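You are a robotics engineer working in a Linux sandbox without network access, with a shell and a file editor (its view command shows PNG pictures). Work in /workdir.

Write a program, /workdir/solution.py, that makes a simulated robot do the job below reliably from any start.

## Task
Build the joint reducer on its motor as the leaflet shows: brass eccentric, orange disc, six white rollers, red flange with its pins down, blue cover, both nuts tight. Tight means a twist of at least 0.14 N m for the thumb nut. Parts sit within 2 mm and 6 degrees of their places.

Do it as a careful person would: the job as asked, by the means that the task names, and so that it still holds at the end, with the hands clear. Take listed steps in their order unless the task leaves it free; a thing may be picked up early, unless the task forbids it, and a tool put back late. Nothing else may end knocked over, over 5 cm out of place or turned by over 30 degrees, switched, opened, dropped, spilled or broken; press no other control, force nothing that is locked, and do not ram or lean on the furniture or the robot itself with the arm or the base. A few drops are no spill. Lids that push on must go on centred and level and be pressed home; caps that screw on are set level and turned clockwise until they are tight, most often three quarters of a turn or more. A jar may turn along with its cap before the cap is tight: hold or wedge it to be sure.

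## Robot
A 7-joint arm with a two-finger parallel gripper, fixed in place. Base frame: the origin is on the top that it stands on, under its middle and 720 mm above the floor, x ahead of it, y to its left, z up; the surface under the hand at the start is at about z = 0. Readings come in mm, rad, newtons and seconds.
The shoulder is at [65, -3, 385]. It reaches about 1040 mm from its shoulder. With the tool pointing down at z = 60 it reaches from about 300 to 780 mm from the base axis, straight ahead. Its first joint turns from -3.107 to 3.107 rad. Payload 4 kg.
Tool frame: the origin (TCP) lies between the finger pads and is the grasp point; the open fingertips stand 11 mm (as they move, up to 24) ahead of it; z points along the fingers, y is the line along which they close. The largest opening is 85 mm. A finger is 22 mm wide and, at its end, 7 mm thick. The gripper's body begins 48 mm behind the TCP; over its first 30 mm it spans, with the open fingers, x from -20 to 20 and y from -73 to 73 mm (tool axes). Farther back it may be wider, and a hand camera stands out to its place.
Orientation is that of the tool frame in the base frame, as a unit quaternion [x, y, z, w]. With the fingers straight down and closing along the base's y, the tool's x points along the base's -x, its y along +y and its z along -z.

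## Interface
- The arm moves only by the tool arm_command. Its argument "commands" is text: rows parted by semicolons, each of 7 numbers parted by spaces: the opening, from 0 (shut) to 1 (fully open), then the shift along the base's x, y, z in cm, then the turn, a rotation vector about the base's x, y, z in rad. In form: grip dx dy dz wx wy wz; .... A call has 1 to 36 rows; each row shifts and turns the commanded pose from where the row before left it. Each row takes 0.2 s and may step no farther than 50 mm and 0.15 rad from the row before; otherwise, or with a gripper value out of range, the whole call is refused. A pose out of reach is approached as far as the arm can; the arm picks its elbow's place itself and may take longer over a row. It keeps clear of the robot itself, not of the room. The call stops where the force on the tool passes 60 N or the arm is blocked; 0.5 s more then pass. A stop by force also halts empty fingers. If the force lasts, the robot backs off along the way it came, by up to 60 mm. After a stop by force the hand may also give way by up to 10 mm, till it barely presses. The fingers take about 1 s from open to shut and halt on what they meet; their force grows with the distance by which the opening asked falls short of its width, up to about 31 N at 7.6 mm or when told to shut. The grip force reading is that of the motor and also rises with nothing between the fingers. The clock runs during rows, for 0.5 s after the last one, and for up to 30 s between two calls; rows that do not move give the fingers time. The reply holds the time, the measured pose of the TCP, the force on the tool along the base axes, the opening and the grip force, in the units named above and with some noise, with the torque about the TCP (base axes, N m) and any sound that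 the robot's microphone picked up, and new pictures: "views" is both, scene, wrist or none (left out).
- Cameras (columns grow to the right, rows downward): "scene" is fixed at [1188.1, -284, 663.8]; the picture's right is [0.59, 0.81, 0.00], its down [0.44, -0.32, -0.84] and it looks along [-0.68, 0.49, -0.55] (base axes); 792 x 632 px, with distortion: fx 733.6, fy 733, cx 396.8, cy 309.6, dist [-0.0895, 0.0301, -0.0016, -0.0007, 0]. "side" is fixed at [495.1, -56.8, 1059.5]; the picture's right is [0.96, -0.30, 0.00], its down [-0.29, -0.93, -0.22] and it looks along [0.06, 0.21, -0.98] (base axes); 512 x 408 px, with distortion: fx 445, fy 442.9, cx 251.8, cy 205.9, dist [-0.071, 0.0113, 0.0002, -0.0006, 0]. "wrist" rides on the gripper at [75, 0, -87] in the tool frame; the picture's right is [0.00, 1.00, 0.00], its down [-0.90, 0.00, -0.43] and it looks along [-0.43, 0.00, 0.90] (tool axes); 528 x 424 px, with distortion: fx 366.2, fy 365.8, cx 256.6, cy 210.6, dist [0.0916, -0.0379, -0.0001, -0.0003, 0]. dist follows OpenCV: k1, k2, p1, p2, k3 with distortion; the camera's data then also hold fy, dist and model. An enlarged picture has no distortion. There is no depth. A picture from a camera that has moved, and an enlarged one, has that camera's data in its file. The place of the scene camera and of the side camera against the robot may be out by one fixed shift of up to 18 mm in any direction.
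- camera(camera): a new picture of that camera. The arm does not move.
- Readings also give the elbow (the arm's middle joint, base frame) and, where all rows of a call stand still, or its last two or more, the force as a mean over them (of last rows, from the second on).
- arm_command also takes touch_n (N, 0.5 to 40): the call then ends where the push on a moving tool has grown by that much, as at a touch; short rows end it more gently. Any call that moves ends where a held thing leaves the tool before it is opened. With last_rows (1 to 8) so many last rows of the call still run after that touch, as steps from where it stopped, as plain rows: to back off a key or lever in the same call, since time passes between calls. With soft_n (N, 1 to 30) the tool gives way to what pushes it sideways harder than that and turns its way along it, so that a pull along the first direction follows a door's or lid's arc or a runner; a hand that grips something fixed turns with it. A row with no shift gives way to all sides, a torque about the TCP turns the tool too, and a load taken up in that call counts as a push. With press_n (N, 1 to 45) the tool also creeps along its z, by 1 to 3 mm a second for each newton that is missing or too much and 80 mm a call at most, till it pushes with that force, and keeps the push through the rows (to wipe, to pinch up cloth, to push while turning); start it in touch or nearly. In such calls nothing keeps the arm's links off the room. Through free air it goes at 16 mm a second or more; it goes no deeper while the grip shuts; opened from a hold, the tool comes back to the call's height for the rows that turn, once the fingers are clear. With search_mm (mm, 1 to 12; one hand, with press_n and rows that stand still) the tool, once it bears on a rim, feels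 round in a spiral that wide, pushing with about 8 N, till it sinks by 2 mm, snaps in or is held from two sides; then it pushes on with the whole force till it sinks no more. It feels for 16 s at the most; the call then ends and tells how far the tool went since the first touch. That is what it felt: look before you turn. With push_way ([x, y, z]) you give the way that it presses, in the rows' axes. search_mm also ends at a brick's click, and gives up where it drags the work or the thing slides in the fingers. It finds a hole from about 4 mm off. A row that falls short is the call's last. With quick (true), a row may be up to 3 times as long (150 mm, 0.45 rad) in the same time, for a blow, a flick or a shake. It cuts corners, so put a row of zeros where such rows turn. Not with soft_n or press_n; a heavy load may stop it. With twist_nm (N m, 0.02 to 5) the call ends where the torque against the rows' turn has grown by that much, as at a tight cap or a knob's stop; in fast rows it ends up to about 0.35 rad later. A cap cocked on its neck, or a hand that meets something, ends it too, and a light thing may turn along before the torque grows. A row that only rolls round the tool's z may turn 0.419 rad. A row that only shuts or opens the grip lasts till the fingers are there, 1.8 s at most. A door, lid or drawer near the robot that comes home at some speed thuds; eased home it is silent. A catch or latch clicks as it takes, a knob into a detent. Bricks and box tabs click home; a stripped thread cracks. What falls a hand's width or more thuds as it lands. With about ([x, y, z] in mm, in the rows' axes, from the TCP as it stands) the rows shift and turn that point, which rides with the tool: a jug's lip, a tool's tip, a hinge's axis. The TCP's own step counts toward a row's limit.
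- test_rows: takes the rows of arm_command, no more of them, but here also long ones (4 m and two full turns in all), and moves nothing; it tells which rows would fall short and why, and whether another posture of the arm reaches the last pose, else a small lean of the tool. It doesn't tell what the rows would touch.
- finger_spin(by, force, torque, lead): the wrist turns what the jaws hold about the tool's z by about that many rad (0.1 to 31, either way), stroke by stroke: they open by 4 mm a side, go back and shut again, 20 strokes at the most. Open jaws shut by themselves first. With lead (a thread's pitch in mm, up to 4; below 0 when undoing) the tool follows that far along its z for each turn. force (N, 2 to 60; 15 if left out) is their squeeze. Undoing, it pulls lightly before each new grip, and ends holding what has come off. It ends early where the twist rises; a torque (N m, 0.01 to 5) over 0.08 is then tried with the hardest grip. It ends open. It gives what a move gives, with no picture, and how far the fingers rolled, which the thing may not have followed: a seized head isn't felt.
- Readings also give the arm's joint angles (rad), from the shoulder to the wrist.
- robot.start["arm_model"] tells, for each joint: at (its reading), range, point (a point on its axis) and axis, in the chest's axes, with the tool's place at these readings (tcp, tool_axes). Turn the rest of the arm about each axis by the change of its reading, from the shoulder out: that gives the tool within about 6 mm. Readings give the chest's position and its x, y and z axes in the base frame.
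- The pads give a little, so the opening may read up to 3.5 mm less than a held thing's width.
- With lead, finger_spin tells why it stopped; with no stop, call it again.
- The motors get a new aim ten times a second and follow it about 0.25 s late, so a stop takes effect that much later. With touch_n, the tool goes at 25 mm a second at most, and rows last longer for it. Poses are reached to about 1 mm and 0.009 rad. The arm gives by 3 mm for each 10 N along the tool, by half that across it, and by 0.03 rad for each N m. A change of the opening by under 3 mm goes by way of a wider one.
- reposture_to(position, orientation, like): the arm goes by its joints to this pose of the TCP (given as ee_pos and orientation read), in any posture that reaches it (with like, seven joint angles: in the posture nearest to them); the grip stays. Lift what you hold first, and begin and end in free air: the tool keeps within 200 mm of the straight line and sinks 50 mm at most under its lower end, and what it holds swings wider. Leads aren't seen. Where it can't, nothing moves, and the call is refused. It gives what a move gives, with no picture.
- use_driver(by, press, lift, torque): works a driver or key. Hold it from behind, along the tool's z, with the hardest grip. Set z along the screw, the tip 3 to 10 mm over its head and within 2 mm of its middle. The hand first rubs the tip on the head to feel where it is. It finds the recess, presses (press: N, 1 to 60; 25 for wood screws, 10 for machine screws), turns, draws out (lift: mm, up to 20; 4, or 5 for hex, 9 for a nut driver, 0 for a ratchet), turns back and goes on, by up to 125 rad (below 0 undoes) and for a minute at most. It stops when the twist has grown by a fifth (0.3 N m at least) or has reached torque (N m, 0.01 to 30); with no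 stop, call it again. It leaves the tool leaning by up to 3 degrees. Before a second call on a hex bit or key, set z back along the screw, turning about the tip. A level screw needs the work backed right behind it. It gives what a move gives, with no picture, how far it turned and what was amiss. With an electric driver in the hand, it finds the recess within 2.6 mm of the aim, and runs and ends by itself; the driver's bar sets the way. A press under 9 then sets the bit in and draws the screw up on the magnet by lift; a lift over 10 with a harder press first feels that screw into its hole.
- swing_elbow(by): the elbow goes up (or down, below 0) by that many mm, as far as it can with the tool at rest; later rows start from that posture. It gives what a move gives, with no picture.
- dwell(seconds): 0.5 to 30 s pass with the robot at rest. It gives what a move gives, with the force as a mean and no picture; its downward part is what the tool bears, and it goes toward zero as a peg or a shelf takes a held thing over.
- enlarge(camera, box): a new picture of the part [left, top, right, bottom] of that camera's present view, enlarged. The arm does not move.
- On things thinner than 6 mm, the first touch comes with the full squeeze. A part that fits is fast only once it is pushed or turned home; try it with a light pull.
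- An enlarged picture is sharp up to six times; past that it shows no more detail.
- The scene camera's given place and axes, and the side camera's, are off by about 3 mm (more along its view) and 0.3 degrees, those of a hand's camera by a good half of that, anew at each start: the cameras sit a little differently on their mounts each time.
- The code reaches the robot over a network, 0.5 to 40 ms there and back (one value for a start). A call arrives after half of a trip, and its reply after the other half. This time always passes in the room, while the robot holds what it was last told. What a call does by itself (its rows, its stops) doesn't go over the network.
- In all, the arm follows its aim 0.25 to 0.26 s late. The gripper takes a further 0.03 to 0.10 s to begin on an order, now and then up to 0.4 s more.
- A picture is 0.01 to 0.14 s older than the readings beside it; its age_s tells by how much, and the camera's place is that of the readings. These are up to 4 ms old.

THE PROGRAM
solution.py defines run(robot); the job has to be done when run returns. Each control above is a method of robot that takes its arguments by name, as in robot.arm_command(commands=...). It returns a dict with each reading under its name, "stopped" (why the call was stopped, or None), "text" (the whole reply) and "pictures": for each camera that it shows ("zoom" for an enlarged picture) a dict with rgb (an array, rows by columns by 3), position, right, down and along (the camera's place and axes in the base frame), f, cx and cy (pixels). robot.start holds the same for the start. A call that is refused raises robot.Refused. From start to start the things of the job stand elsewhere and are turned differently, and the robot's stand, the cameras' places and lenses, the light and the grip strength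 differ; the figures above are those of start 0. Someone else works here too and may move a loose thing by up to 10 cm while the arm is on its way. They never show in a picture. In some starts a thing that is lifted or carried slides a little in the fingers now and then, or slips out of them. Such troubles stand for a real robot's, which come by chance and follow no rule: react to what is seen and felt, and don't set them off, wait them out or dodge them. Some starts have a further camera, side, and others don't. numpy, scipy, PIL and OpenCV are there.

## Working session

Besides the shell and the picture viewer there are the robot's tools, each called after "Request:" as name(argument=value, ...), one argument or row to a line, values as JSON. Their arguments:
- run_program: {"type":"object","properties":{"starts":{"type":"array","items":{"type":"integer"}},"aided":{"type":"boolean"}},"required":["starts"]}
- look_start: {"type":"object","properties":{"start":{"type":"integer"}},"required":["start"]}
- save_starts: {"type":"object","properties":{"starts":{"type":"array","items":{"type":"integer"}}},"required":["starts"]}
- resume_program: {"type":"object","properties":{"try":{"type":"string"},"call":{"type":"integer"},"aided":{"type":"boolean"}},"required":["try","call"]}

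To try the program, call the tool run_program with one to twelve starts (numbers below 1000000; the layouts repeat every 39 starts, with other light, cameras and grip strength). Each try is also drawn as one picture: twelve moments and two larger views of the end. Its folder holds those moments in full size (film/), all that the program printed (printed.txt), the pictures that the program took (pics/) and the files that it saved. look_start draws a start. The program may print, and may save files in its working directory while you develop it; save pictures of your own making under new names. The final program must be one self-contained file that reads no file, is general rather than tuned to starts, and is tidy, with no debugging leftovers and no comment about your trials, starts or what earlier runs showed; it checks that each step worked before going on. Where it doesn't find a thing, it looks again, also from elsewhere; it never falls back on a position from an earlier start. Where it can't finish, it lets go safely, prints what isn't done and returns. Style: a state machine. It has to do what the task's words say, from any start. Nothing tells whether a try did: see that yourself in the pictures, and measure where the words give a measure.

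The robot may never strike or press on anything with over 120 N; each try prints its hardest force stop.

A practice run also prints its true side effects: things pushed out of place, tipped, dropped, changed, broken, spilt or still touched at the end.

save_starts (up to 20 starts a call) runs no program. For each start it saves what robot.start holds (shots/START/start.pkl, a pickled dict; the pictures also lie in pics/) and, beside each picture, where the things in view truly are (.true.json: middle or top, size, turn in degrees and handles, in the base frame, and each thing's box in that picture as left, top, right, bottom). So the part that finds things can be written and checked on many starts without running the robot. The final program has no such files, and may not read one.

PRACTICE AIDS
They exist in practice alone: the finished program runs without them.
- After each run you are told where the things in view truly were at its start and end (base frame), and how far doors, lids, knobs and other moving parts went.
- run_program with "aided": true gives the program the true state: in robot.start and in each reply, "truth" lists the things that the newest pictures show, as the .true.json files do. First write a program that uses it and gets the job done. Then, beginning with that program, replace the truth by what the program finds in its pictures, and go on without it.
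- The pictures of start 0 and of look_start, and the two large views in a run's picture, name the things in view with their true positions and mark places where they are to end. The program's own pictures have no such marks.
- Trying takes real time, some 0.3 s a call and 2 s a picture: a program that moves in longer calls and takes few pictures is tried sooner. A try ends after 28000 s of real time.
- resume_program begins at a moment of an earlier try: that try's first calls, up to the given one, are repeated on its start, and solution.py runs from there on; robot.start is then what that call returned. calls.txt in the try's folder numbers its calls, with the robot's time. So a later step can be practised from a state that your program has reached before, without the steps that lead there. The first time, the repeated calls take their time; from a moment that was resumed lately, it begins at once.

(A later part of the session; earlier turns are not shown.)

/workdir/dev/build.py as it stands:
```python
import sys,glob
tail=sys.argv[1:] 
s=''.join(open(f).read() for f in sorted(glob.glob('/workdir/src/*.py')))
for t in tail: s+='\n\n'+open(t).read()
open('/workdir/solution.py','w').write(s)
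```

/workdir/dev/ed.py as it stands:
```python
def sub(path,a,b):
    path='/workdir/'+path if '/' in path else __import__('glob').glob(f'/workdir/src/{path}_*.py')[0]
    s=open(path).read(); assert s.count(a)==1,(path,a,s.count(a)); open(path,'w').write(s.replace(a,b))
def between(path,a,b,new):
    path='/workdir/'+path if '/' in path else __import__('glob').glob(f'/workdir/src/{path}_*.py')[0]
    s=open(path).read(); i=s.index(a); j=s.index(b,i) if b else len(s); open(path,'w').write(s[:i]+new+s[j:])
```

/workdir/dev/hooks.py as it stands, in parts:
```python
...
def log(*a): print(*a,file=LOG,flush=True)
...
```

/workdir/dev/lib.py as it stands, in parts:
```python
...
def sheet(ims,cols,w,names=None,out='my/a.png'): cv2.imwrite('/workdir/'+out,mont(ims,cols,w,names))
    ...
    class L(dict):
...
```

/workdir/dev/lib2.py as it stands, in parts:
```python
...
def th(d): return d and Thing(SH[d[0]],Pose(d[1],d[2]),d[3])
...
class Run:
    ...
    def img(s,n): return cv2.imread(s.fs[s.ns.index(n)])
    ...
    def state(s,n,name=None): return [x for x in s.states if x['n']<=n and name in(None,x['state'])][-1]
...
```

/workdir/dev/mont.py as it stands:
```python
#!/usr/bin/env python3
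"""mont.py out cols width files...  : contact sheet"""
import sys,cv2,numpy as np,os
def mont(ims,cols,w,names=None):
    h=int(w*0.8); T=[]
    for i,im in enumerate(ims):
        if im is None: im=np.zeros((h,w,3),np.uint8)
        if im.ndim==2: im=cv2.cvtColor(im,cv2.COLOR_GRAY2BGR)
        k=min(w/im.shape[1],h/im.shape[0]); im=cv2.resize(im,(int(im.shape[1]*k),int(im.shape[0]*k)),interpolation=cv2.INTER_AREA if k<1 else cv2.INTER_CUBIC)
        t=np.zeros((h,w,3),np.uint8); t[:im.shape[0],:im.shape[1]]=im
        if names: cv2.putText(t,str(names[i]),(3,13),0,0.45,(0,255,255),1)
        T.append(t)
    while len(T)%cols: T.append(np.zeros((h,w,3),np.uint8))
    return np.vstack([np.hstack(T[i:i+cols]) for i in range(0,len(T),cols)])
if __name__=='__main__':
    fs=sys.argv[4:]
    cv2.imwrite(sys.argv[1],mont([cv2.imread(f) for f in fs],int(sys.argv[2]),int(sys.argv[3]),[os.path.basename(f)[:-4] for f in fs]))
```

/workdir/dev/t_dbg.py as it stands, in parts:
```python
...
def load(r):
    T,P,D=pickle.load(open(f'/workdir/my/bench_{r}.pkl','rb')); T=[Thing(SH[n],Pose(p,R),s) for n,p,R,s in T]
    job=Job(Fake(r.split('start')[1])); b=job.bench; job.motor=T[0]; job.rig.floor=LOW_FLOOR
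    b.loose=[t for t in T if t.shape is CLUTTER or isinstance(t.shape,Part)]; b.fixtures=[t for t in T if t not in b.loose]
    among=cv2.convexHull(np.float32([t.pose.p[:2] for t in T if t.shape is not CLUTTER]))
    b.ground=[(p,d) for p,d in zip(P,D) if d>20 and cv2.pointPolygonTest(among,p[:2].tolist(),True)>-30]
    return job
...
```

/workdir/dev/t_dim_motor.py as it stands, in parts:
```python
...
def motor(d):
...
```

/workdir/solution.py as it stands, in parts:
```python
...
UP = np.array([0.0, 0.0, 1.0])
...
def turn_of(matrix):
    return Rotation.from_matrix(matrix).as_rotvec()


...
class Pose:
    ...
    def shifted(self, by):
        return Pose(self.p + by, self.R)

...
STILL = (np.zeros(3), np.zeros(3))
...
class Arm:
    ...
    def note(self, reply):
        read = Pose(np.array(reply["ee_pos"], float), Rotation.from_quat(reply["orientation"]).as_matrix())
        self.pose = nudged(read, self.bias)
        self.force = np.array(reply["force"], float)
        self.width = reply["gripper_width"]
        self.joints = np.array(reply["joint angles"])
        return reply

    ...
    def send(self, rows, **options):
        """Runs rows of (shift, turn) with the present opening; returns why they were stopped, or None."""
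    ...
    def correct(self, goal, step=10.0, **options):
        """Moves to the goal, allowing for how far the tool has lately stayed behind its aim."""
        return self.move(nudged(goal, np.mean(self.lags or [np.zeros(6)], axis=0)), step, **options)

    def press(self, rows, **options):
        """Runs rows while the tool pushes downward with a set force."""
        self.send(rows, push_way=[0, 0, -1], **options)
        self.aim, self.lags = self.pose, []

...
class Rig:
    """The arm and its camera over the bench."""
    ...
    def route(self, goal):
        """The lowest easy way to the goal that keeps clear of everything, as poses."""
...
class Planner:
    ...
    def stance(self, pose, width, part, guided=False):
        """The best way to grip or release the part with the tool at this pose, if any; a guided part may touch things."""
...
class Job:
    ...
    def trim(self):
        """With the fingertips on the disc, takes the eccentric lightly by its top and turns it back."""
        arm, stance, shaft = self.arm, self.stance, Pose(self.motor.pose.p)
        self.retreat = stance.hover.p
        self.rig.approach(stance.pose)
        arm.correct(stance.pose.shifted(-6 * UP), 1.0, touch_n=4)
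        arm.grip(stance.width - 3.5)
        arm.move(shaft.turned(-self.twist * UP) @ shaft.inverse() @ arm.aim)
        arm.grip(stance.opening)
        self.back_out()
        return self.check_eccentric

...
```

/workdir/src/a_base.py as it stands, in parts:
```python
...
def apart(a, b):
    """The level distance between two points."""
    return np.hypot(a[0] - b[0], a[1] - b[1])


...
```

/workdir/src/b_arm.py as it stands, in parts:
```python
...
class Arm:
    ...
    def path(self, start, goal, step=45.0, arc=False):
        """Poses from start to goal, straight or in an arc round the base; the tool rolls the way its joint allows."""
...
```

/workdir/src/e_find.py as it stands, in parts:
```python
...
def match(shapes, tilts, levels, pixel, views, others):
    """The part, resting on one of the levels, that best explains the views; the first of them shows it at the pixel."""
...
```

```bash
cd /workdir; cat dev/t_trim.py; sed -n 1,128p runs/026_start308/log.txt | grep 'insert\|verify \[\|search_mm' | cut -c1-150 | head -30; python3 - <<'E'
import pickle,numpy as np
from scipy.spatial.transform import Rotation as Ro
np.set_printoptions(precision=1,suppress=True,linewidth=200)
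for run,a,b in (('026_start308',324,362),('026_start307',395,440)):
    T=pickle.load(open(f'runs/{run}/trace.pkl','rb'))
    print(run)
    for n,p,q,j,w,c,t in T:
        if a<=n<=b and p[2]<112:
            R=Ro.from_quat(q).as_matrix(); print(n,np.array(p),'yaw %.1f'%np.degrees(np.arctan2(R[1,0],R[0,0])),'tilt',np.degrees(R[:2,2]),'w',w,(c or '')[:8],len((c or '').split(';')))
E
```

```text
from lib2 import *
for run in sorted(os.path.basename(f) for a in sys.argv[1:] for f in glob.glob(f'/workdir/runs/{a}*')):
    R=Run(run); T=pickle.load(open(f'/workdir/runs/{run}/trace.pkl','rb'))
    for a,b in zip(R.states,R.states[1:]):
        if a['state']=='trim':
            m=th(a['fix'][1]); t=[x for x in T if a['n']<x[0]<=b['n']]; bias=a['tool'][0]-np.array([x for x in T if x[0]<=a['n']][-1][1])
            def f(x):
                P=m.pose.inverse()@Pose(np.array(x[1])+bias,Rotation.from_quat(x[2]).as_matrix()); return f"{P.p[0]:.1f},{P.p[1]:.1f},{P.p[2]+fingertip(x[4]):.0f}".rsplit(',',1)[0]+f",{P.p[2]-fingertip(x[4]):.1f} h{np.degrees(lean_and_heading(P)[1]):.0f} w{x[4]}"
            print(run[4:],a['n'],' | '.join(f(x) for x in t[-6:-1]))
      85 arm_command {'push_way': [0, 0, -1], 'press_n': 12, 'search_mm': 3} p [ 553.5 -191.7   98.8] w 17.2 |  stopped in row 3: it sank and bears ag
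80-86 [0] insert 0s [0.  1.2 0.2]
   verify [ 0.  -0.3  1.2] yaw1.9 s0.72 [72, 68, 16, 17, 15, 2, -5, -6, -9, -6] err[-0.1 -1.   1.2] truetilt 0
      115 arm_command {'push_way': [0, 0, -1], 'press_n': 12, 'search_mm': 3} p [ 552.2 -190.2   93.5] w 54.4 |  stopped in row 3: it sank and bears a
107-116 [1] insert 0s [0.1 0.5 0.6]
   verify [-0.1 -0.7  1.2] yaw-0.1 s0.72 [72, 68, 17, 3, 0, -5, -1, 0, 3, 7] err[ 0.3 -2.9  1.2] truetilt 0
137-142 [2] insert 0s [-0.1  0.7 -0.2]
   verify [ 0.4 -0.1  1. ] yaw-0.0 s0.71 [71, 65, 24, 23, 10, 12, 8, 4, 2, 3] err[-0.6 -0.9  1. ] truetilt 0
160-168 [3] insert 0s [0.3 0.5 0. ]
   verify [ 0.3 -0.   1. ] yaw-0.0 s0.72 [72, 63, 17, 8, -3, 6, 5, 5, 1, 2] err[-0.1 -1.9  1. ] truetilt 0
      194 arm_command {'push_way': [0, 0, -1], 'press_n': 12, 'search_mm': 3} p [ 542.  -223.8  108.4] w 14.1 |  stopped in row 3: it sank and bears a
189-195 [4] insert 0s [-0.7  1.4 -0. ]
   verify [-0.1  0.2  1. ] yaw-0.0 s0.70 [70, 31, 23, 0, -2, -2, 5, 2, -2, -7] err[-0.6 -1.6  1. ] truetilt 0
214-220 [5] insert 0s [-1.1  1.4 -1.5]
   verify [ 0.5 -0.1  0.7] yaw-0.0 s0.68 [68, 59, 16, 15, 7, 4, 11, 4, 6, 5] err[-1.  -1.4  0.7] truetilt 0
262-272 [6] insert 0s [ 0.2  0.5 -0.3]
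   verify [0.3 0.1 0.6] yaw-0.0 s0.67 [67, 26, 18, 15, -1, 6, 6, 0, -2, -3] err[-0.4 -0.8  0.6] truetilt 0
318-322 [7] insert 0s [-0.7  0.3 -0.2]
   verify [ 0.1 -0.2  0.7] yaw-0.0 s0.63 [63, 57, 14, 11, 1, 6, 5, 0, 0, -2] err[-0.5 -1.4  0.7] truetilt 0
026_start308
329 [ 554.4 -193.   108.7] yaw 75.0 tilt [ 0.2 -0. ] w 22.5 0.26988  3
330 [ 553.4 -192.7  108.8] yaw 75.0 tilt [ 0.2 -0. ] w 22.5 0.26988  1
331 [ 553.6 -191.7  105.8] yaw 75.0 tilt [ 0.2 -0. ] w 22.5 0.26988  6
332 [ 553.2 -191.9  107.6] yaw 75.0 tilt [ 0.3 -0. ] w 14.9 0.16988  1
333 [ 553.8 -192.7  107.6] yaw 65.9 tilt [-0.1 -0.1] w 14.9 0.16988  2
334 [ 553.5 -192.6  106.6] yaw 65.9 tilt [-0.1 -0.1] w 22.4 0.26988  1
340 [ 552.8 -192.8  109.9] yaw 75.0 tilt [-0.1 -0.1] w 22.9 0.26988  3
341 [ 552.8 -192.8  109. ] yaw 75.0 tilt [-0.   0.4] w 22.9 0.26988  1
342 [ 552.8 -192.8  109.1] yaw 75.0 tilt [-0.   0.4] w 22.9 0.26988  1
343 [ 553.9 -192.3  107.8] yaw 75.5 tilt [-0.1  0.1] w 22.9 0.26988  1
344 [ 554.1 -192.6  106. ] yaw 75.5 tilt [-0.1  0.1] w 22.9 0.26988  7
345 [ 554.6 -193.1  108. ] yaw 75.4 tilt [-0.4  0.1] w 14.5 0.16988  1
346 [ 554.2 -193.8  108.1] yaw 68.1 tilt [-0.2  0.3] w 14.5 0.16988  1
347 [ 553.9 -193.3  108.1] yaw 68.2 tilt [-0.   0.3] w 23.1 0.26988  1
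353 [ 553.1 -192.4  108.7] yaw 75.5 tilt [-0.   0.3] w 23.1 0.26988  3
354 [ 553.1 -193.5  108.9] yaw 75.5 tilt [0.  0.2] w 23.1 0.26988  1
355 [ 553.9 -193.3  108.7] yaw 75.5 tilt [-0.   0.3] w 23.1 0.26988  1
356 [ 553.8 -192.8  108.1] yaw 74.9 tilt [-0.  -0.3] w 23.1 0.26988  1
357 [ 554.2 -192.8  105.8] yaw 74.9 tilt [-0.  -0.3] w 23.1 0.26988  7
358 [ 554.1 -193.3  108. ] yaw 74.9 tilt [-0.  -0.3] w 14.3 0.16988  1
359 [ 553.8 -194.2  107.9] yaw 67.7 tilt [-0.2 -0.3] w 14.3 0.16988  1
360 [ 553.2 -193.6  107.9] yaw 67.8 tilt [-0.2 -0.1] w 23.4 0.26988  1
026_start307
395 [159.8 498.9  27.8] yaw 95.2 tilt [ 0.1 -0.4] w 13.9 0.00000  4
396 [160.8 499.4  27.8] yaw 94.6 tilt [-0.2 -0. ] w 23.0 0.26941  1
397 [159.2 501.5  83.4] yaw 94.6 tilt [-0.1  0.1] w 23.0 0.26941  4
398 [159.1 531.   74.7] yaw 92.2 tilt [  0.9 -24.9] w 23.0 0.26941  5
399 [158.6 531.4  75.2] yaw 92.2 tilt [  0.9 -24.9] w 84.9 1.00000  1
401 [186.5 479.8  78.8] yaw 149.8 tilt [-21.9  12.4] w 84.9 1.00000  14
404 [186.4 479.9  78.8] yaw 149.7 tilt [-21.8  12.2] w 23.1 0.26988  1
405 [157.8 504.6  82.5] yaw 94.3 tilt [  2.  -26.6] w 23.1 0.26988  14
407 [159.2 503.3  40.2] yaw 94.5 tilt [  2.2 -26.7] w 23.1 0.26988  9
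408 [160.9 503.4  27.5] yaw 95.0 tilt [  2.3 -26.6] w 23.1 0.26988  3
409 [160.  504.5  27.8] yaw 95.0 tilt [  2.3 -26.6] w 23.1 0.26988  1
410 [160.  504.5  27.8] yaw 95.0 tilt [  2.3 -26.7] w 13.6 0.00000  1
412 [160.7 505.5  82.2] yaw 95.0 tilt [  2.3 -26.7] w 13.6 0.00000  4
413 [169.7 555.   74.6] yaw -10.6 tilt [50.  -8.4] w 13.6 0.00000  23
415 [171.9 556.1  39. ] yaw -10.6 tilt [50.  -8.4] w 13.6 0.00000  8
416 [173.5 555.   24.9] yaw -9.7 tilt [50.  -8.7] w 13.6 0.00000  3
417 [172.9 554.7  26. ] yaw -9.3 tilt [49.8 -8.7] w 13.6 0.00000  1
418 [172.5 554.9  26.1] yaw -9.3 tilt [49.8 -8.7] w 13.6 0.00000  1
419 [172.5 554.5  25.4] yaw -10.1 tilt [49.7 -9. ] w 13.6 0.00000  1
420 [171.7 555.8  21.5] yaw -10.1 tilt [49.7 -9. ] w 13.6 0.00000  4
421 [171.7 555.8  21.4] yaw -10.1 tilt [49.7 -9. ] w 22.9 0.26588  1
422 [170.9 555.2  76.4] yaw -10.2 tilt [49.7 -8.9] w 22.9 0.26588  4
423 [227.9 544.2  75.7] yaw -9.3 tilt [-24.8   4.3] w 22.9 0.26588  13
424 [228.7 543.7  75.5] yaw -9.3 tilt [-24.9   4.2] w 85.0 1.00000  1
426 [162.4 554.3  81.1] yaw -9.5 tilt [24.  -3.9] w 85.0 1.00000  8
429 [162.4 554.2  80.7] yaw -9.5 tilt [23.9 -3.9] w 22.8 0.26988  1
430 [191.1 551.1  90.7] yaw 14.4 tilt [-0.   0.1] w 22.8 0.26988  8
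432 [190.9 551.9  50.6] yaw 14.3 tilt [0. 0.] w 22.8 0.26988  8
433 [190.9 554.   36.5] yaw 14.3 tilt [0. 0.] w 22.8 0.26988  3
434 [191.4 552.9  36.6] yaw 14.3 tilt [0. 0.] w 22.8 0.26988  1
435 [191.9 552.   36.4] yaw 14.3 tilt [0. 0.] w 22.8 0.26988  1
436 [192.2 551.2  36.5] yaw 14.3 tilt [0. 0.] w 22.8 0.26988  1
437 [192.3 551.3  36.7] yaw 14.3 tilt [0. 0.] w 14.1 0.00000  1
439 [193.2 551.2  90.3] yaw 14.3 tilt [0. 0.] w 14.1 0.00000  4
```

```bash
cd /workdir/dev; export OMP_NUM_THREADS=1 OPENBLAS_NUM_THREADS=1; cat > t_drops.py <<'E'
from lib2 import *
import re
for d in sorted(glob.glob('/workdir/runs/02[0-9]_*')+glob.glob('/workdir/runs/03[0-9]_*')):
    if sys.argv[1:] and os.path.basename(d)[:3] not in sys.argv[1:]: continue
    try: L=open(d+'/log.txt').read().split('\n'); R=Run(os.path.basename(d))
    except Exception: continue
    for i,l in enumerate(L):
        if 'Dropped' in l:
            m=re.match(r'(\d+)-(\d+) \[(\d+)\] (\w+)',l); st=R.state(int(m[2]),'recover'); mo=th(st['fix'][1]); s0=R.state(int(m[1]),'pick')
            nxt=[x for x in L[i:i+14] if 'stock' in x][:1]
            print(d[14:],m[3],m[4],'tool z %.0f'%st['tool'][0][2],'from motor %.0f'%apart(st['tool'][0],mo.pose.p),'from pick %.0f'%apart(st['tool'][0],s0['part'][1]),st['tool'][0][:2].round(),(nxt or [''])[0].strip()[:60])
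E
python3 t_drops.py
```

```text
020_start240 11 set_down tool z 100 from motor 164 from pick 32 [570.  41.] stock + nut[579  71  12]t180s87  -
022_start251 0 pick tool z 81 from motor 224 from pick 1 [631.  39.] stock + ecce[636  46   4]t0s86  -
022_start251 0 carry tool z 146 from motor 33 from pick 186 [589. 225.] stock + ecce[607 181   6]t0s78  -
022_start251 6 carry tool z 152 from motor 33 from pick 246 [592. 284.] stock + roll[537 331   6]t90s68  -
022_start251 8 pick tool z 103 from motor 239 from pick 2 [592.  18.] stock + flan[595   7  17]t0s86  -
022_start264 6 set_down tool z 79 from motor 161 from pick 315 [385. 493.] 
022_start271 11 set_down tool z 91 from motor 296 from pick 8 [287. 193.] stock + nut[288 193   8]t70s64 roll[182 322  10]t65s63  -
022_start272 0 carry tool z 145 from motor 67 from pick 68 [608. 265.] stock + ecce[615 299   6]t0s81  -
022_start272 8 carry tool z 161 from motor 65 from pick 49 [561. 268.] stock + flan[313 378  17]t116s48 clut[246 191   0] clut[189 
024_start281 7 set_down tool z 89 from motor 181 from pick 231 [575.  82.] stock + roll[458  80   9]t77s72  -
024_start281 7 set_down tool z 100 from motor 191 from pick 98 [556.  68.] stock + roll[506  99   9]t82s77  -
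024_start284 1 set_down tool z 76 from motor 131 from pick 184 [387. 512.] stock + disc[393 548   6]t0s92  -
024_start284 5 pick tool z 91 from motor 127 from pick 1 [169. 639.] stock + roll[169 640   9]t0s88  -
024_start284 6 carry tool z 152 from motor 32 from pick 102 [254. 583.] stock + roll[162 681   7]t88s80  -
024_start284 9 carry tool z 157 from motor 120 from pick 135 [382. 547.] stock + cove[510 518   8]t0s87  -
024_start284 11 carry tool z 152 from motor 61 from pick 186 [323. 545.] 
024_start285 7 carry tool z 151 from motor 29 from pick 204 [559. 279.] stock + clut[242 238   0]  -
024_start286 7 carry tool z 153 from motor 39 from pick 93 [538. 218.] stock + roll[558 136   8]t78s74  -
024_start286 9 carry tool z 87 from motor 138 from pick 1 [560. 388.] stock + cove[559 387   8]t0s84  - roll[544 297  18]t68s45
026_start292 4 pick tool z 90 from motor 145 from pick 1 [621. 118.] stock + roll[623 119   8]t0s89  -
026_start292 5 carry tool z 160 from motor 19 from pick 273 [592. 261.] stock + roll[440 282  11]t83s79  -
026_start302 3 carry tool z 155 from motor 48 from pick 71 [521. -93.] stock + roll[545 -73  10]t0s78  -
026_start307 4 carry tool z 142 from motor 54 from pick 150 [201. 277.] stock + roll[ 91 281  10]t0s78  -
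026_start307 7 carry tool z 140 from motor 70 from pick 228 [286. 339.] stock + roll[288 381   5]t95s84  -
```

```bash
cd /workdir/dev; python3 - <<'E'
from ed import *
sub('h','        arm.correct(stance.pose.shifted(-6 * UP), 1.0, touch_n=4)\n','        arm.press([STILL] * 8, press_n=5)\n')
E
cat x_mistrim.py
cat > x_drop.py <<'E'
DROPPED=set()
_travel=Rig.travel
def travel(self,goal):
    job=G.get('job'); rng=G.setdefault('rng',np.random.default_rng(int(abs(self.lens['f']*1000))))
    if self.held and G['state']=='carry' and job.done not in DROPPED and job.done in DROP_AT:
        DROPPED.add(job.done); arm=self.arm; poses=self.route(goal)
        far=[k for k,p in enumerate(poses) if apart(p.p,goal.p)<130] or [len(poses)-1]
        k=min(int(rng.choice(far)),35); poses=poses[:k+1][-36:]
        rows=[(b.p-a.p,turn_of(b.R@a.R.T)) for a,b in zip([arm.aim,*poses],poses)]
        g=[0.0]*len(rows); g[-1]=min(1,(arm.width+12)/85)
        if len(g)>1 and rng.random()<0.5: g[-2]=g[-1]
        arm.note(self.robot.arm_command(commands='; '.join(' '.join(f'{x:.5f}' for x in (a,*s/10,*w)) for a,(s,w) in zip(g,rows))))
        arm.aim=poses[-1]
        log('   FORCED DROP',self.held.shape.name,arm.pose.p,'from motor %.0f'%apart(arm.pose.p,job.motor.pose.p))
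        arm.send([STILL]*6)
    return _travel(self,goal)
Rig.travel=travel
DROP_AT={0,1,3,7,8,9,10,11}
E
cd ..; python3 dev/build.py dev/hooks.py dev/x_mistrim.py dev/x_drop.py; python3 -c "import ast;ast.parse(open('solution.py').read())"
```

```text
_honest=eccentric_turn
def eccentric_turn(e,v,o):
    y=_honest(e,v,o)
    if y is not None and not G.get('mis'):
        G['mis']=1; return y+np.radians(11)*(1 if int(abs(e.pose.p[0]))%2 else -1)
    return y
```

Request:
run_program(
  starts=[308,314,315,317,321,334],
  aided=true,
)

```text
start 308: the program ran to its end; ended at 490 s after 285 calls; force stops 0; side effects: none; picture: runs/027_start308/film.png
truly, at the start (base frame, mm): brass eccentric middle [525.0, -79.0, 6.0], turned -16.0 degrees; lobed disc middle [703.0, -221.0, 22.0], turned -25.0 degrees; ring roller middle [390.0, 48.0, 10.0], turned 162.0 degrees; ring roller middle [667.0, -102.0, 10.0], turned -112.0 degrees; ring roller middle [317.0, -264.0, 10.0], turned -99.0 degrees; ring roller middle [550.0, -314.0, 10.0], turned -54.0 degrees; ring roller middle [625.0, -46.0, 10.0], turned -93.0 degrees; ring roller middle [299.0, -55.0, 10.0], turned -74.0 degrees; output flange middle [514.0, -359.0, 20.0], turned 108.0 degrees; reducer cover middle [783.0, -332.0, 9.0], turned 71.0 degrees; thumb nut middle [476.0, -242.0, 13.0], turned 119.0 degrees; thumb nut middle [299.0, -219.0, 13.0], turned -125.0 degrees; plug-in relay middle [322.0, 117.0, 17.0], turned -39.0 degrees; mainboard leaflet middle [406.0, 413.0, 133.0], turned -45.0 degrees; power connector middle [308.0, 32.0, 11.0], turned -50.0 degrees; reducer leaflet middle [775.0, 28.0, 133.0], turned -41.0 degrees
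truly, at the end (base frame, mm): brass eccentric middle [554.0, -193.0, 78.0], turned -42.0 degrees; lobed disc middle [477.0, -226.0, 18.0], turned -9.0 degrees; ring roller middle [390.0, 48.0, 10.0], turned 162.0 degrees; ring roller middle [667.0, -102.0, 10.0], turned -112.0 degrees; ring roller middle [317.0, -264.0, 10.0], turned -99.0 degrees; ring roller middle [550.0, -314.0, 10.0], turned -54.0 degrees; ring roller middle [625.0, -46.0, 10.0], turned -93.0 degrees; ring roller middle [299.0, -55.0, 10.0], turned -74.0 degrees; output flange middle [514.0, -359.0, 20.0], turned 108.0 degrees; reducer cover middle [783.0, -332.0, 9.0], turned 71.0 degrees; thumb nut middle [477.0, -212.0, 12.0], turned 178.0 degrees; thumb nut middle [299.0, -219.0, 13.0], turned -125.0 degrees; peg holder middle [442.0, -67.0, 8.0], turned -45.0 degrees; disc holder middle [685.0, -247.0, 11.0], turned -40.0 degrees
Not done: disc, roller, roller, roller, roller, roller, roller, flange, cover, nut, nut, setting the eccentric square to the shaft's flat
calls 285 cpu 170 0:carry:ped out of the fingers 1:set_down:ped out of the fingers 1:pick:the disc has moved 1:pick:the disc has moved 1:set_down:ped out of the fingers 1:carry:ped out of the fingers 1:plan:cannot get at the disc 1:inspect:isc where one was seen 1:plan:cannot get at the disc 1:plan:cannot get at the disc 1:plan:cannot get at the disc 1:plan:cannot get at the disc 1:plan:cannot get at the disc 1:pla

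start 314: the program ran to its end; ended at 1363 s after 757 calls; force stops 0; side effects: none; picture: runs/027_start314/film.png
truly, at the start (base frame, mm): brass eccentric middle [467.0, 408.0, 6.0], turned 113.0 degrees; lobed disc middle [695.0, 305.0, 22.0], turned 5.0 degrees; ring roller middle [651.0, 391.0, 10.0], turned 106.0 degrees; ring roller middle [485.0, 111.0, 10.0], turned 112.0 degrees; ring roller middle [578.0, 263.0, 18.0], turned -23.0 degrees; ring roller middle [423.0, 374.0, 10.0], turned -144.0 degrees; ring roller middle [286.0, 342.0, 10.0], turned -143.0 degrees; ring roller middle [320.0, 151.0, 10.0], turned -45.0 degrees; output flange middle [767.0, 146.0, 20.0], turned 120.0 degrees; reducer cover middle [818.0, 379.0, 9.0], turned -175.0 degrees; thumb nut middle [551.0, 384.0, 13.0], turned -115.0 degrees; thumb nut middle [339.0, 402.0, 13.0], turned -98.0 degrees; plug-in relay middle [145.0, 310.0, 17.0], turned 6.0 degrees; power connector middle [195.0, 240.0, 11.0], turned -5.0 degrees; peg holder middle [360.0, 265.0, 8.0], turned 0.0 degrees; motor connector middle [140.0, 225.0, 11.0], turned 3.0 degrees
truly, at the end (base frame, mm): brass eccentric middle [528.0, 255.0, 78.0], turned -1.0 degrees; lobed disc middle [527.0, 257.0, 77.0], turned -72.0 degrees; ring roller middle [558.0, 255.0, 82.0], turned 0.0 degrees; ring roller middle [508.0, 226.0, 82.0], turned -64.0 degrees; ring roller middle [542.0, 226.0, 82.0], turned 157.0 degrees; ring roller middle [508.0, 284.0, 82.0], turned 71.0 degrees; ring roller middle [541.0, 284.0, 82.0], turned 32.0 degrees; output flange middle [526.0, 255.0, 95.0], turned 144.0 degrees; reducer cover middle [525.0, 255.0, 101.0], turned 120.0 degrees; thumb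 nut middle [378.0, 367.0, 11.0], turned -69.0 degrees; thumb nut middle [458.0, 271.0, 11.0], turned -159.0 degrees; peg holder middle [360.0, 265.0, 8.0], turned 0.0 degrees; reducer leaflet middle [558.0, 542.0, 133.0], turned 2.0 degrees; power connector middle [195.0, 240.0, 11.0], turned -5.0 degrees; disc holder middle [694.0, 273.0, 11.0], turned -10.0 degrees; plug-in relay middle [145.0, 310.0, 17.0], turned 6.0 degrees
Not done: nut, nut
calls 757 cpu 386 0:carry:ped out of the fingers 1:carry:ped out of the fingers 3:carry:ped out of the fingers 3:inspect:ler where one was seen 7:carry:ped out of the fingers 8:carry:ped out of the fingers 8:verify:nge is not on its seat 9:carry:ped out of the fingers 10:carry:ped out of the fingers 10:set_down:ped out of the fingers 10:plan: cannot get at the nut 10:inspect:nut where one was seen 10:plan: cannot g

start 315: the program ran to its end; ended at 550 s after 249 calls; force stops 0; side effects: none; picture: runs/027_start315/film.png
truly, at the start (base frame, mm): brass eccentric middle [816.0, 202.0, 6.0], turned 100.0 degrees; lobed disc middle [655.0, 183.0, 22.0], turned -14.0 degrees; ring roller middle [397.0, 371.0, 10.0], turned -132.0 degrees; ring roller middle [382.0, 60.0, 10.0], turned -177.0 degrees; ring roller middle [424.0, 440.0, 10.0], turned 78.0 degrees; ring roller middle [256.0, 353.0, 10.0], turned -44.0 degrees; ring roller middle [323.0, 119.0, 10.0], turned 91.0 degrees; ring roller middle [471.0, 164.0, 10.0], turned 44.0 degrees; output flange middle [545.0, 400.0, 20.0], turned 42.0 degrees; reducer cover middle [830.0, 394.0, 9.0], turned 58.0 degrees; thumb nut middle [274.0, 304.0, 11.0], turned 63.0 degrees; thumb nut middle [522.0, 90.0, 13.0], turned -71.0 degrees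; plug-in relay middle [145.0, 310.0, 17.0], turned 6.0 degrees; power connector middle [195.0, 240.0, 11.0], turned -5.0 degrees; peg holder middle [360.0, 265.0, 8.0], turned 0.0 degrees; motor connector middle [140.0, 225.0, 11.0], turned 3.0 degrees
truly, at the end (base frame, mm): brass eccentric middle [367.0, 470.0, 9.0], turned 141.0 degrees; lobed disc middle [655.0, 183.0, 22.0], turned -14.0 degrees; ring roller middle [397.0, 371.0, 10.0], turned -132.0 degrees; ring roller middle [382.0, 60.0, 10.0], turned -177.0 degrees; ring roller middle [271.0, 425.0, 10.0], turned 74.0 degrees; ring roller middle [256.0, 353.0, 10.0], turned -44.0 degrees; ring roller middle [323.0, 119.0, 10.0], turned 91.0 degrees; ring roller middle [471.0, 164.0, 10.0], turned 44.0 degrees; output flange middle [545.0, 400.0, 20.0], turned 42.0 degrees; reducer cover middle [830.0, 394.0, 9.0], turned 58.0 degrees; thumb nut middle [274.0, 304.0, 11.0], turned 63.0 degrees; thumb nut middle [522.0, 90.0, 13.0], turned -71.0 degrees; reducer leaflet middle [446.0, 573.0, 133.0], turned -1.0 degrees; peg holder middle [360.0, 265.0, 8.0], turned 0.0 degrees; plug-in relay middle [145.0, 310.0, 17.0], turned 6.0 degrees; power connector middle [195.0, 240.0, 11.0], turned -5.0 degrees
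Not done: eccentric, disc, roller, roller, roller, roller, roller, roller, flange, cover, nut, nut
calls 249 cpu 158 0:carry:ped out of the fingers 0:plan:t get at the eccentric 0:plan:t get at the eccentric 0:plan:t get at the eccentric 0:plan:t get at the eccentric 0:plan:t get at the eccentric 0:plan:t get at the eccentric 0:plan:t get at the eccentric 0:plan:t get at the eccentric 0:plan:t get at the eccentric 0:plan:t get at the eccentric 0:plan:t get at the eccentric 0:plan:t get at the eccentric 0:plan:t

start 317: the program ran to its end; ended at 362 s after 308 calls; force stops 0; side effects: none; picture: runs/027_start317/film.png
truly, at the start (base frame, mm): brass eccentric middle [508.0, 299.0, 9.0], turned 0.0 degrees; lobed disc middle [855.0, 306.0, 22.0], turned -22.0 degrees; ring roller middle [519.0, 340.0, 10.0], turned -3.0 degrees; ring roller middle [553.0, 216.0, 19.0], turned -95.0 degrees; ring roller middle [560.0, 325.0, 10.0], turned -101.0 degrees; ring roller middle [416.0, 125.0, 10.0], turned -30.0 degrees; ring roller middle [757.0, 142.0, 10.0], turned -142.0 degrees; ring roller middle [594.0, 241.0, 7.0], turned 88.0 degrees; output flange middle [983.0, 155.0, 20.0], turned 81.0 degrees; reducer cover middle [654.0, 350.0, 9.0], turned 60.0 degrees; thumb nut middle [412.0, 293.0, 13.0], turned -114.0 degrees; thumb nut middle [521.0, 84.0, 13.0], turned 66.0 degrees; mainboard leaflet middle [145.0, 529.0, 133.0], turned 0.0 degrees; plug-in relay middle [295.0, 260.0, 17.0], turned 6.0 degrees; motor connector middle [290.0, 175.0, 11.0], turned 3.0 degrees; power connector middle [345.0, 190.0, 11.0], turned -5.0 degrees
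truly, at the end (base frame, mm): brass eccentric middle [508.0, 299.0, 9.0], turned 0.0 degrees; lobed disc middle [855.0, 306.0, 22.0], turned -22.0 degrees; ring roller middle [519.0, 340.0, 10.0], turned -3.0 degrees; ring roller middle [553.0, 216.0, 19.0], turned -95.0 degrees; ring roller middle [560.0, 325.0, 10.0], turned -101.0 degrees; ring roller middle [416.0, 125.0, 10.0], turned -30.0 degrees; ring roller middle [757.0, 142.0, 10.0], turned -142.0 degrees; ring roller middle [594.0, 241.0, 7.0], turned 88.0 degrees; output flange middle [983.0, 155.0, 20.0], turned 81.0 degrees; reducer cover middle [654.0, 350.0, 9.0], turned 60.0 degrees; thumb nut middle [412.0, 293.0, 13.0], turned -114.0 degrees; thumb nut middle [521.0, 84.0, 13.0], turned 66.0 degrees; peg holder middle [522.0, 218.0, 8.0], turned 0.0 degrees
Not done: eccentric, disc, roller, roller, roller, roller, roller, roller, flange, cover, nut, nut
calls 308 cpu 127 0:inspect:ric where one was seen

start 321: the program ran to its end; ended at 402 s after 287 calls; force stops 0; side effects: none; picture: runs/027_start321/film.png
truly, at the start (base frame, mm): brass eccentric middle [550.0, -49.0, 6.0], turned 103.0 degrees; lobed disc middle [672.0, -256.0, 22.0], turned -29.0 degrees; ring roller middle [376.0, -256.0, 10.0], turned 148.0 degrees; ring roller middle [572.0, -17.0, 10.0], turned 109.0 degrees; ring roller middle [647.0, -392.0, 10.0], turned 62.0 degrees; ring roller middle [507.0, 59.0, 10.0], turned -119.0 degrees; ring roller middle [425.0, 42.0, 10.0], turned 82.0 degrees; ring roller middle [445.0, -220.0, 10.0], turned 153.0 degrees; output flange middle [572.0, -487.0, 20.0], turned -113.0 degrees; reducer cover middle [881.0, -354.0, 9.0], turned 162.0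 degrees; thumb nut middle [451.0, -157.0, 17.0], turned 71.0 degrees; thumb nut middle [619.0, -120.0, 13.0], turned 38.0 degrees; disc holder middle [652.0, -280.0, 11.0], turned -44.0 degrees; peg holder middle [442.0, -67.0, 8.0], turned -45.0 degrees
truly, at the end (base frame, mm): brass eccentric middle [554.0, -193.0, 78.0], turned -43.0 degrees; lobed disc middle [581.0, -288.0, 12.0], turned 116.0 degrees; ring roller middle [376.0, -256.0, 10.0], turned 148.0 degrees; ring roller middle [572.0, -17.0, 10.0], turned 109.0 degrees; ring roller middle [647.0, -392.0, 10.0], turned 62.0 degrees; ring roller middle [507.0, 59.0, 10.0], turned -119.0 degrees; ring roller middle [425.0, 42.0, 10.0], turned 82.0 degrees; ring roller middle [445.0, -220.0, 10.0], turned 153.0 degrees; output flange middle [572.0, -487.0, 20.0], turned -113.0 degrees; reducer cover middle [881.0, -354.0, 9.0], turned 162.0 degrees; thumb nut middle [451.0, -157.0, 17.0], turned 71.0 degrees; thumb nut middle [619.0, -120.0, 13.0], turned 38.0 degrees
Not done: disc, roller, roller, roller, roller, roller, roller, flange, cover, nut, nut, setting the eccentric square to the shaft's flat
calls 287 cpu 114 0:carry:ped out of the fingers 0:pick:the hand met something 1:carry:ped out of the fingers 1:inspect:isc where one was seen 1:inspect:get a view of the part 1:inspect:isc where one was seen 1:inspect:isc where one was seen 1:inspect:get a view of the part 1:inspect:isc where one was seen 1:inspect:get a view of the part 1:inspect:isc where one was seen 1:inspect:isc where one was seen 1:inspect:g

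start 334: the program ran to its end; ended at 560 s after 276 calls; force stops 0; side effects: none; picture: runs/027_start334/film.png
truly, at the start (base frame, mm): brass eccentric middle [578.0, 79.0, 6.0], turned 147.0 degrees; lobed disc middle [856.0, 281.0, 22.0], turned 18.0 degrees; ring roller middle [771.0, 184.0, 10.0], turned -69.0 degrees; ring roller middle [632.0, 324.0, 10.0], turned -122.0 degrees; ring roller middle [805.0, 62.0, 10.0], turned -32.0 degrees; ring roller middle [544.0, 269.0, 10.0], turned 51.0 degrees; ring roller middle [384.0, 237.0, 10.0], turned 173.0 degrees; ring roller middle [787.0, 236.0, 10.0], turned 58.0 degrees; output flange middle [696.0, 49.0, 20.0], turned -50.0 degrees; reducer cover middle [714.0, 336.0, 9.0], turned 172.0 degrees; thumb nut middle [587.0, 282.0, 13.0], turned 75.0 degrees; thumb nut middle [583.0, 347.0, 13.0], turned 122.0 degrees; peg holder middle [496.0, 137.0, 8.0], turned -15.0 degrees; power connector middle [345.0, 190.0, 11.0], turned -5.0 degrees; motor connector middle [290.0, 175.0, 11.0], turned 3.0 degrees; plug-in relay middle [295.0, 260.0, 17.0], turned 6.0 degrees
truly, at the end (base frame, mm): brass eccentric middle [677.0, 205.0, 78.0], turned 1.0 degrees; lobed disc middle [604.0, 238.0, 11.0], turned -87.0 degrees; ring roller middle [771.0, 184.0, 10.0], turned -69.0 degrees; ring roller middle [632.0, 324.0, 10.0], turned -122.0 degrees; ring roller middle [805.0, 62.0, 10.0], turned -32.0 degrees; ring roller middle [524.0, 269.0, 10.0], turned 47.0 degrees; ring roller middle [384.0, 237.0, 10.0], turned 173.0 degrees; ring roller middle [787.0, 236.0, 10.0], turned 58.0 degrees; output flange middle [696.0, 49.0, 20.0], turned -50.0 degrees; reducer cover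 middle [714.0, 336.0, 9.0], turned 172.0 degrees; thumb nut middle [600.0, 14.0, 12.0], turned 15.0 degrees; thumb nut middle [583.0, 347.0, 13.0], turned 122.0 degrees; peg holder middle [496.0, 137.0, 8.0], turned -15.0 degrees; reducer leaflet middle [687.0, 510.0, 133.0], turned 2.0 degrees; disc holder middle [859.0, 250.0, 11.0], turned 3.0 degrees; power connector middle [345.0, 190.0, 11.0], turned -5.0 degrees
Not done: disc, roller, roller, roller, roller, roller, roller, flange, cover, nut, nut, setting the eccentric square to the shaft's flat
calls 276 cpu 250 0:carry:ped out of the fingers 1:carry:ped out of the fingers 1:plan:cannot get at the disc 1:plan:cannot get at the disc 1:plan:cannot get at the disc 1:plan:cannot get at the disc 1:plan:cannot get at the disc 1:plan:cannot get at the disc 1:plan:cannot get at the disc 1:plan:cannot get at the disc 1:plan:cannot get at the disc 1:plan:cannot get at the disc 1:plan:cannot get at the disc 1:plan:c
```

```bash
cd /workdir; head -22 runs/027_start317/log.txt | cut -c1-420; echo; grep -n 'FORCED' -A14 runs/027_start315/log.txt | cut -c1-200 | head -40
```

```text
   UNTWIST [212.2 407.  353.2] [ 1.1  0.4 -0.1  1.6  0.   1.2  1.9]
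0-2 [0] start 0s 
2-6 [0] find_motor 4s 
6-15 [0] measure_motor 2s 
   stock + cove[653 349   9]t0s86 disc[856 305  22]t0s91 flan[982 155  21]t0s83 ecce[507 299   6]t0s46 nut[520  84  13]t0s69 roll[552 215  19]t0s79 nut[411 293  13]t0s64 roll[518 339  10]t0s82 roll[756 142  11]t0s79 roll[559 324  11]t0s77 roll[415 125  10]t0s79 roll[594 241   7]t94s71 roll[279 254  10]t75s52 clut[192 176   0] clut[343 191   0] clut[192 227   0]  - 
15-43 [0] survey 21s moto[674 205   0]t0s100 leaf[674 432   0]t0s77 peg [521 217   0]t0s78 disc[837 279   0]t0s75 ground2201
43-43 [0] choose 0s ecce[507 299   6]t0s46
   ident [47, 45] ecce[507 298  10]t64s29 d [ 0.  -1.5  4.2] err[-1.5 -1.1  1.3] truetilt 90
43-47 [0] inspect 2s !!! Trouble: there is no eccentric where one was seen
47-47 [0] recover 0s 
47-47 [0] choose 0s 
   stock + clut[342 190   0] clut[286 174   0]  - 
47-75 [0] survey 9s moto[674 205   0]t0s100 leaf[674 432   0]t0s77 peg [521 217   0]t0s78 disc[837 279   0]t0s75 leaf[142 432   0]t0s64 ground4253
75-75 [0] choose 0s 
   stock + disc[ 216 -173   28]t73s65 roll[ 786 -458   12]t55s54 roll[293 254  11]t73s58 roll[238 257  10]t72s47 clut[199 168   0] clut[289 177   0] clut[344 195   0] clut[158 225   0] clut[ 81 225   0]  - roll[279 254  10]t75s52
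75-103 [0] survey 12s moto[674 205   0]t0s100 leaf[674 432   0]t0s77 peg [521 217   0]t0s78 disc[837 279   0]t0s75 leaf[142 432   0]t0s64 ground9019
103-103 [0] choose 0s 
   stock + roll[279 254  10]t76s50 clut[192 176   0] clut[343 190   0] clut[192 227   0]  - roll[293 254  11]t73s58
103-132 [0] survey 15s moto[674 205   0]t0s100 leaf[674 432   0]t0s77 peg [521 217   0]t0s78 disc[837 279   0]t0s75 leaf[142 432   0]t0s64 ground13337
132-132 [0] choose 0s 
   stock + clut[343 190   0]  - roll[238 257  10]t72s47
132-160 [0] survey 9s moto[674 205   0]t0s100 leaf[674 432   0]t0s77 peg [521 217   0]t0s78 disc[837 279   0]t0s75 leaf[142 432   0]t0s64 ground16761

22:   FORCED DROP eccentric [621.6 290.1 169.9] from motor 102
23-83-85 [0] carry 0s !!! Dropped: the part slipped out of the fingers
24-85-85 [0] recover 0s 
25-85-90 [0] search 1s 
26-90-94 [0] search_motor 1s 
27-94-94 [0] choose 0s 
28-   stock + ecce[368 469   8]t90s62 roll[424 446  11]t0s83 clut[195 240   0] clut[141 226   0]  - roll[425 440  10]t0s80
29-94-122 [0] survey 8s moto[526 255   0]t0s100 leaf[444 477   0]t0s71 leaf[ -5 483   0]t0s81 peg [361 264   0]t0s82 disc[642 154   0]t0s78 ground6316
30-122-122 [0] choose 0s ecce[368 469   8]t90s62
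31-   ident [126, 124] ecce[369 472  11]t31s33 d [0.9 2.9 3.4] err[2.  2.1 2.2] truetilt 90
32-122-127 [0] inspect 2s 
33-127-127 [0] plan 4s 
34-   ident [131, 129] roll[424 446  11]t0s68 d [ 0.4  0.4 -0.4] err[ 1.3 -0.1  0.5] truetilt 0
35-127-132 [0] inspect 1s 
36-132-132 [0] plan 8s seat=False lean0 m1.54 w14 o23 h[ 0.  0. 23.]
```

```bash
cd /workdir; cat dev/lib.py; grep -n 'FORCED DROP disc' -A22 runs/027_start321/log.txt | cut -c1-220
```

```text
import sys,json,glob,os,pickle,time
sys.path.insert(0,'/workdir/dev')
exec(''.join(open(f).read() for f in sorted(glob.glob('/workdir/src/*.py'))),globals())
from mont import mont
np.set_printoptions(precision=2,suppress=True,linewidth=200)
def pic(path):
    path=path[:-4] if path.endswith('.png') else path[:-5] if path.endswith('.json') else path
    d=json.load(open(path+'.json')); d['rgb']=cv2.imread(path+'.png')[:,:,::-1].copy(); return d
def draw(view,things,k=2,others=(),crop=None,col=(0,255,0)):
    im=cv2.resize(view.rgb[:,:,::-1],None,fx=k,fy=k,interpolation=cv2.INTER_CUBIC); allp=[]
    for t in things:
        _,px,n,w=view.outline(t,others); allp+=list(px)
        for p in px: cv2.circle(im,tuple(int(x) for x in np.round(((p+.5)*k-.5)*16)),12,col,-1,cv2.LINE_AA,4)
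    if crop and allp:
        allp=np.array(allp)*k; c=(allp.min(0)+allp.max(0))/2; h=(allp.max(0)-allp.min(0)).max()/2*crop
        im=im[int(max(0,c[1]-h)):int(c[1]+h),int(max(0,c[0]-h*1.25)):int(c[0]+h*1.25)]
    return im
if os.path.exists('/workdir/my/a.png'): os.remove('/workdir/my/a.png')
def sheet(ims,cols,w,names=None,out='my/a.png'): cv2.imwrite('/workdir/'+out,mont(ims,cols,w,names))
def run_views(run):
    """views of a run by call number"""
    fs=sorted(f for f in glob.glob(f'/workdir/runs/{run}/pics/*.png') if not os.path.basename(f).startswith('000'))
    fs.sort(key=lambda f:int(os.path.basename(f).split('_')[0]))
    recs=pickle.load(open(f'/workdir/runs/{run}/views.pkl','rb'))
    class L(dict):
        def __missing__(s,n):
            k=[r['n'] for r in recs].index(n); r=recs[k]; f=[fs[k]]
            v=View({**r['pic'],'rgb':cv2.imread(f[0])[:,:,::-1]},Pose(*r['mount']),[Thing(hand_shape(round(r['width'])),Pose(*r['tool']))]); v.n=n; v.tool=Pose(*r['tool']); v.width=r['width']; s[n]=v; return v
    d=L(); d.off=[]; d.recs=recs; d.ns=[r['n'] for r in recs]; return d
RUNS=sorted(os.path.basename(f) for f in glob.glob('/workdir/runs/01[01]_*'))
def survey(run):
    s=pickle.load(open(f'/workdir/runs/{run}/survey.pkl','rb')); V=run_views(run); return s,V,Thing(MOTOR,Pose(*s['motor']))
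44:   FORCED DROP disc [ 645.  -238.9  148.8] from motor 104
45-119-121 [1] carry 0s !!! Dropped: the part slipped out of the fingers
46-121-121 [1] recover 0s 
47-   stock + disc[ 579 -286    3]t0s84  - 
48-121-126 [1] search 1s 
49-126-126 [1] choose 0s disc[ 579 -286    3]t0s84
50-   ident [130, 128] disc[ 581 -284    5]t0s41 d [1.8 2.  2.6] err[-0.   3.8 -6.8] truetilt 166
51-126-130 [1] inspect 2s !!! Trouble: there is no disc where one was seen
52-130-130 [1] recover 0s 
53-   stock + disc[ 581 -285    5]t0s86  - 
54-130-134 [1] search 1s 
55-134-134 [1] choose 0s disc[ 581 -285    5]t0s86
56-134-134 [1] inspect 1s !!! Trouble: the camera cannot get a view of the part
57-134-134 [1] recover 0s 
58-134-134 [1] choose 0s disc[  -1 -150   28]t91s87
59-   ident [138, 136] disc[ -13 -149   26]t50s31 d [-11.2   0.7  -2.2] err[-593.6  139.2   13.8] truetilt 166
60-134-138 [1] inspect 2s !!! Trouble: there is no disc where one was seen
61-138-138 [1] recover 0s 
62-138-138 [1] choose 0s 
63-   stock + disc[ 580 -286    8]t0s63 clut[309  33   0] clut[187 126   0]  - 
64-138-167 [1] survey 7s moto[ 553 -191    0]t0s100 leaf[698 -78   0]t0s74 leaf[338 346   0]t0s79 peg [443 -67   0]t0s80 disc[ 653 -279    0]t0s72 ground7705
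65-167-167 [1] choose 0s disc[ 580 -286    8]t0s63
66-   ident [171, 169] disc[ 581 -285    6]t0s42 d [ 0.3  1.1 -2.1] err[-0.4  3.1 -6.2] truetilt 166
```

```bash
cd /workdir/dev; export OMP_NUM_THREADS=1 OPENBLAS_NUM_THREADS=1; grep -n 'FORCED DROP disc' -A14 ../runs/027_start334/log.txt | cut -c1-160; grep -n 'FORCED DROP disc' -A10 ../runs/027_start308/log.txt | cut -c1-160;  grep -n 'FORCED DROP nut' -A30 ../runs/027_start314/log.txt | cut -c1-160; python3 - <<'E'
from lib2 import *
ims=[];names=[]
for run,ns in (('027_start317',(45,47)),('027_start315',(124,126)),('027_start321',(128,130))):
    R=Run(run); ims+=[R.img(n) for n in ns]; names+=[f'{run[-3:]} {n}' for n in ns]
sheet(ims,4,400,names)
E
```

```text
54:   FORCED DROP disc [589.4 269.1 151.3] from motor 108
55-159-161 [1] carry 0s !!! Dropped: the part slipped out of the fingers
56-161-161 [1] recover 0s 
57-   stock + disc[606 240   5]t0s87 nut[642 275  13]t180s80 roll[525 268  10]t0s78  - nut[589 281  13]t0s74 roll[545 269  10]t0s81
58-161-166 [1] search 3s 
59-166-166 [1] choose 0s disc[606 240   5]t0s87
60-   ident [170, 168] disc[606 241   4]t0s47 d [-0.6  1.2 -1. ] err[-0.2 -2.2 -6.6] truetilt 164
61-166-171 [1] inspect 2s 
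62-171-171 [1] plan 10s 
63-   ident [175, 173] nut[642 275  13]t180s66 d [ 0.7 -1.  -0.3] err[ 1.4 -1.1 -0.2] truetilt 180
64-171-176 [1] inspect 3s 
65-176-176 [1] plan 13s seat=False lean55 m0.82 w25 o34 h[-2.4  0.  18. ]
66-   held 184 [-3.6  0.2 18.1] d [-1.3  0.2 -0. ] [-0.1  0.1 -0. ] s0.65 w24.8 err[ 1.  -0.4 -1.1] truetilt 180
67-176-186 [1] pick 1s 
68-   held 189 [-3.7  0.3 18. ] d [-0.   0.1 -0.2] [ 0.  -0.8  0. ] s0.51 w24.8 err[0.3 0.6 0.2] truetilt 89
82:   FORCED DROP disc [ 478.8 -281.3  146. ] from motor 114
83-208-210 [1] carry 0s !!! Dropped: the part slipped out of the fingers
84-210-210 [1] recover 0s 
85-   stock + disc[ 479 -228    8]t0s76  - nut[ 476 -243   13]t0s71
86-210-215 [1] search 1s 
87-215-215 [1] choose 0s disc[ 479 -228    8]t0s76
88-   ident [219, 217] disc[ 478 -227   18]t34s83 d [-0.6  0.9  9.6] err[ 1.2 -1.4 -0.4] truetilt 34
89-215-220 [1] inspect 2s 
90-220-220 [1] plan 4s !!! Trouble: the fingers cannot get at the disc
91-220-220 [1] recover 0s 
92-220-220 [1] choose 0s disc[  -4 -152   28]t91s90
269:   FORCED DROP nut [474.6 279.6 163.2] from motor 56
270-652-654 [10] carry 1s !!! Dropped: the part slipped out of the fingers
271-654-654 [10] recover 0s 
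272-   stock + nut[459 273  11]t73s60  - 
273-654-659 [10] search 4s 
274-659-659 [10] choose 0s nut[533 420  11]t72s71
275-   ident [663, 661] roll[533 422  12]t33s34 d [-0.3  2.8  0.5] err[ -7.9 138.4 -70.1] truetilt 0
276-659-664 [10] inspect 3s 
277-664-664 [10] plan 3s seat=False lean0 m1.75 w25 o34 h[-1.6  0.  20.1]
278-   held 672 [-2.8 -0.  20.5] d [-0.5 -0.  -0.3] [-0.  -0.2 -0. ] s0.51 w24.3 err[ 0.4  1.3 -0.8] truetilt 71
279-664-673 [10] pick 0s 
280-   held 675 [-2.8 -0.  20.3] d [ 0.1  0.  -0.1] [0.  0.8 0. ] s0.57 w24.3 err[-1.   1.2 -0.5] truetilt 90
281-673-676 [10] set_down 1s !!! Dropped: the part slipped out of the fingers
282-      677 arm_command {} p [432.6 383.8  47.2] w 0.0 |  stopped in row 1: the held thing left the tool; the commanded pose is now the measured one
283-676-677 [10] recover 0s 
284-   stock + nut[377 371  11]t71s49  - 
285-677-682 [10] search 3s 
286-682-682 [10] choose 0s nut[458 273  11]t73s60
287-   ident [686, 684] nut[458 272  11]t72s65 d [ 0.2 -0.2  0.1] err[ 0.4  1.5 -0.1] truetilt 71
288-682-687 [10] inspect 4s 
289-687-687 [10] plan 5s !!! Trouble: the fingers cannot get at the nut
290-687-687 [10] recover 0s 
291-687-687 [10] choose 0s nut[377 371  11]t71s49
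292-   ident [691, 689] nut[377 371  10]t71s28 d [-0.2  0.1 -0.3] err[-1.5  3.7 -0.7] truetilt 71
293-687-691 [10] inspect 2s !!! Trouble: there is no nut where one was seen
294-691-691 [10] recover 0s 
295-691-691 [10] choose 0s nut[458 272  11]t72s65
296-   ident [695, 693] nut[459 272  11]t72s66 d [ 0.2 -0.1  0.1] err[ 0.5  1.4 -0. ] truetilt 71
297-691-696 [10] inspect 4s 
298-696-696 [10] plan 6s !!! Trouble: the fingers cannot get at the nut
299-696-696 [10] recover 0s 
```

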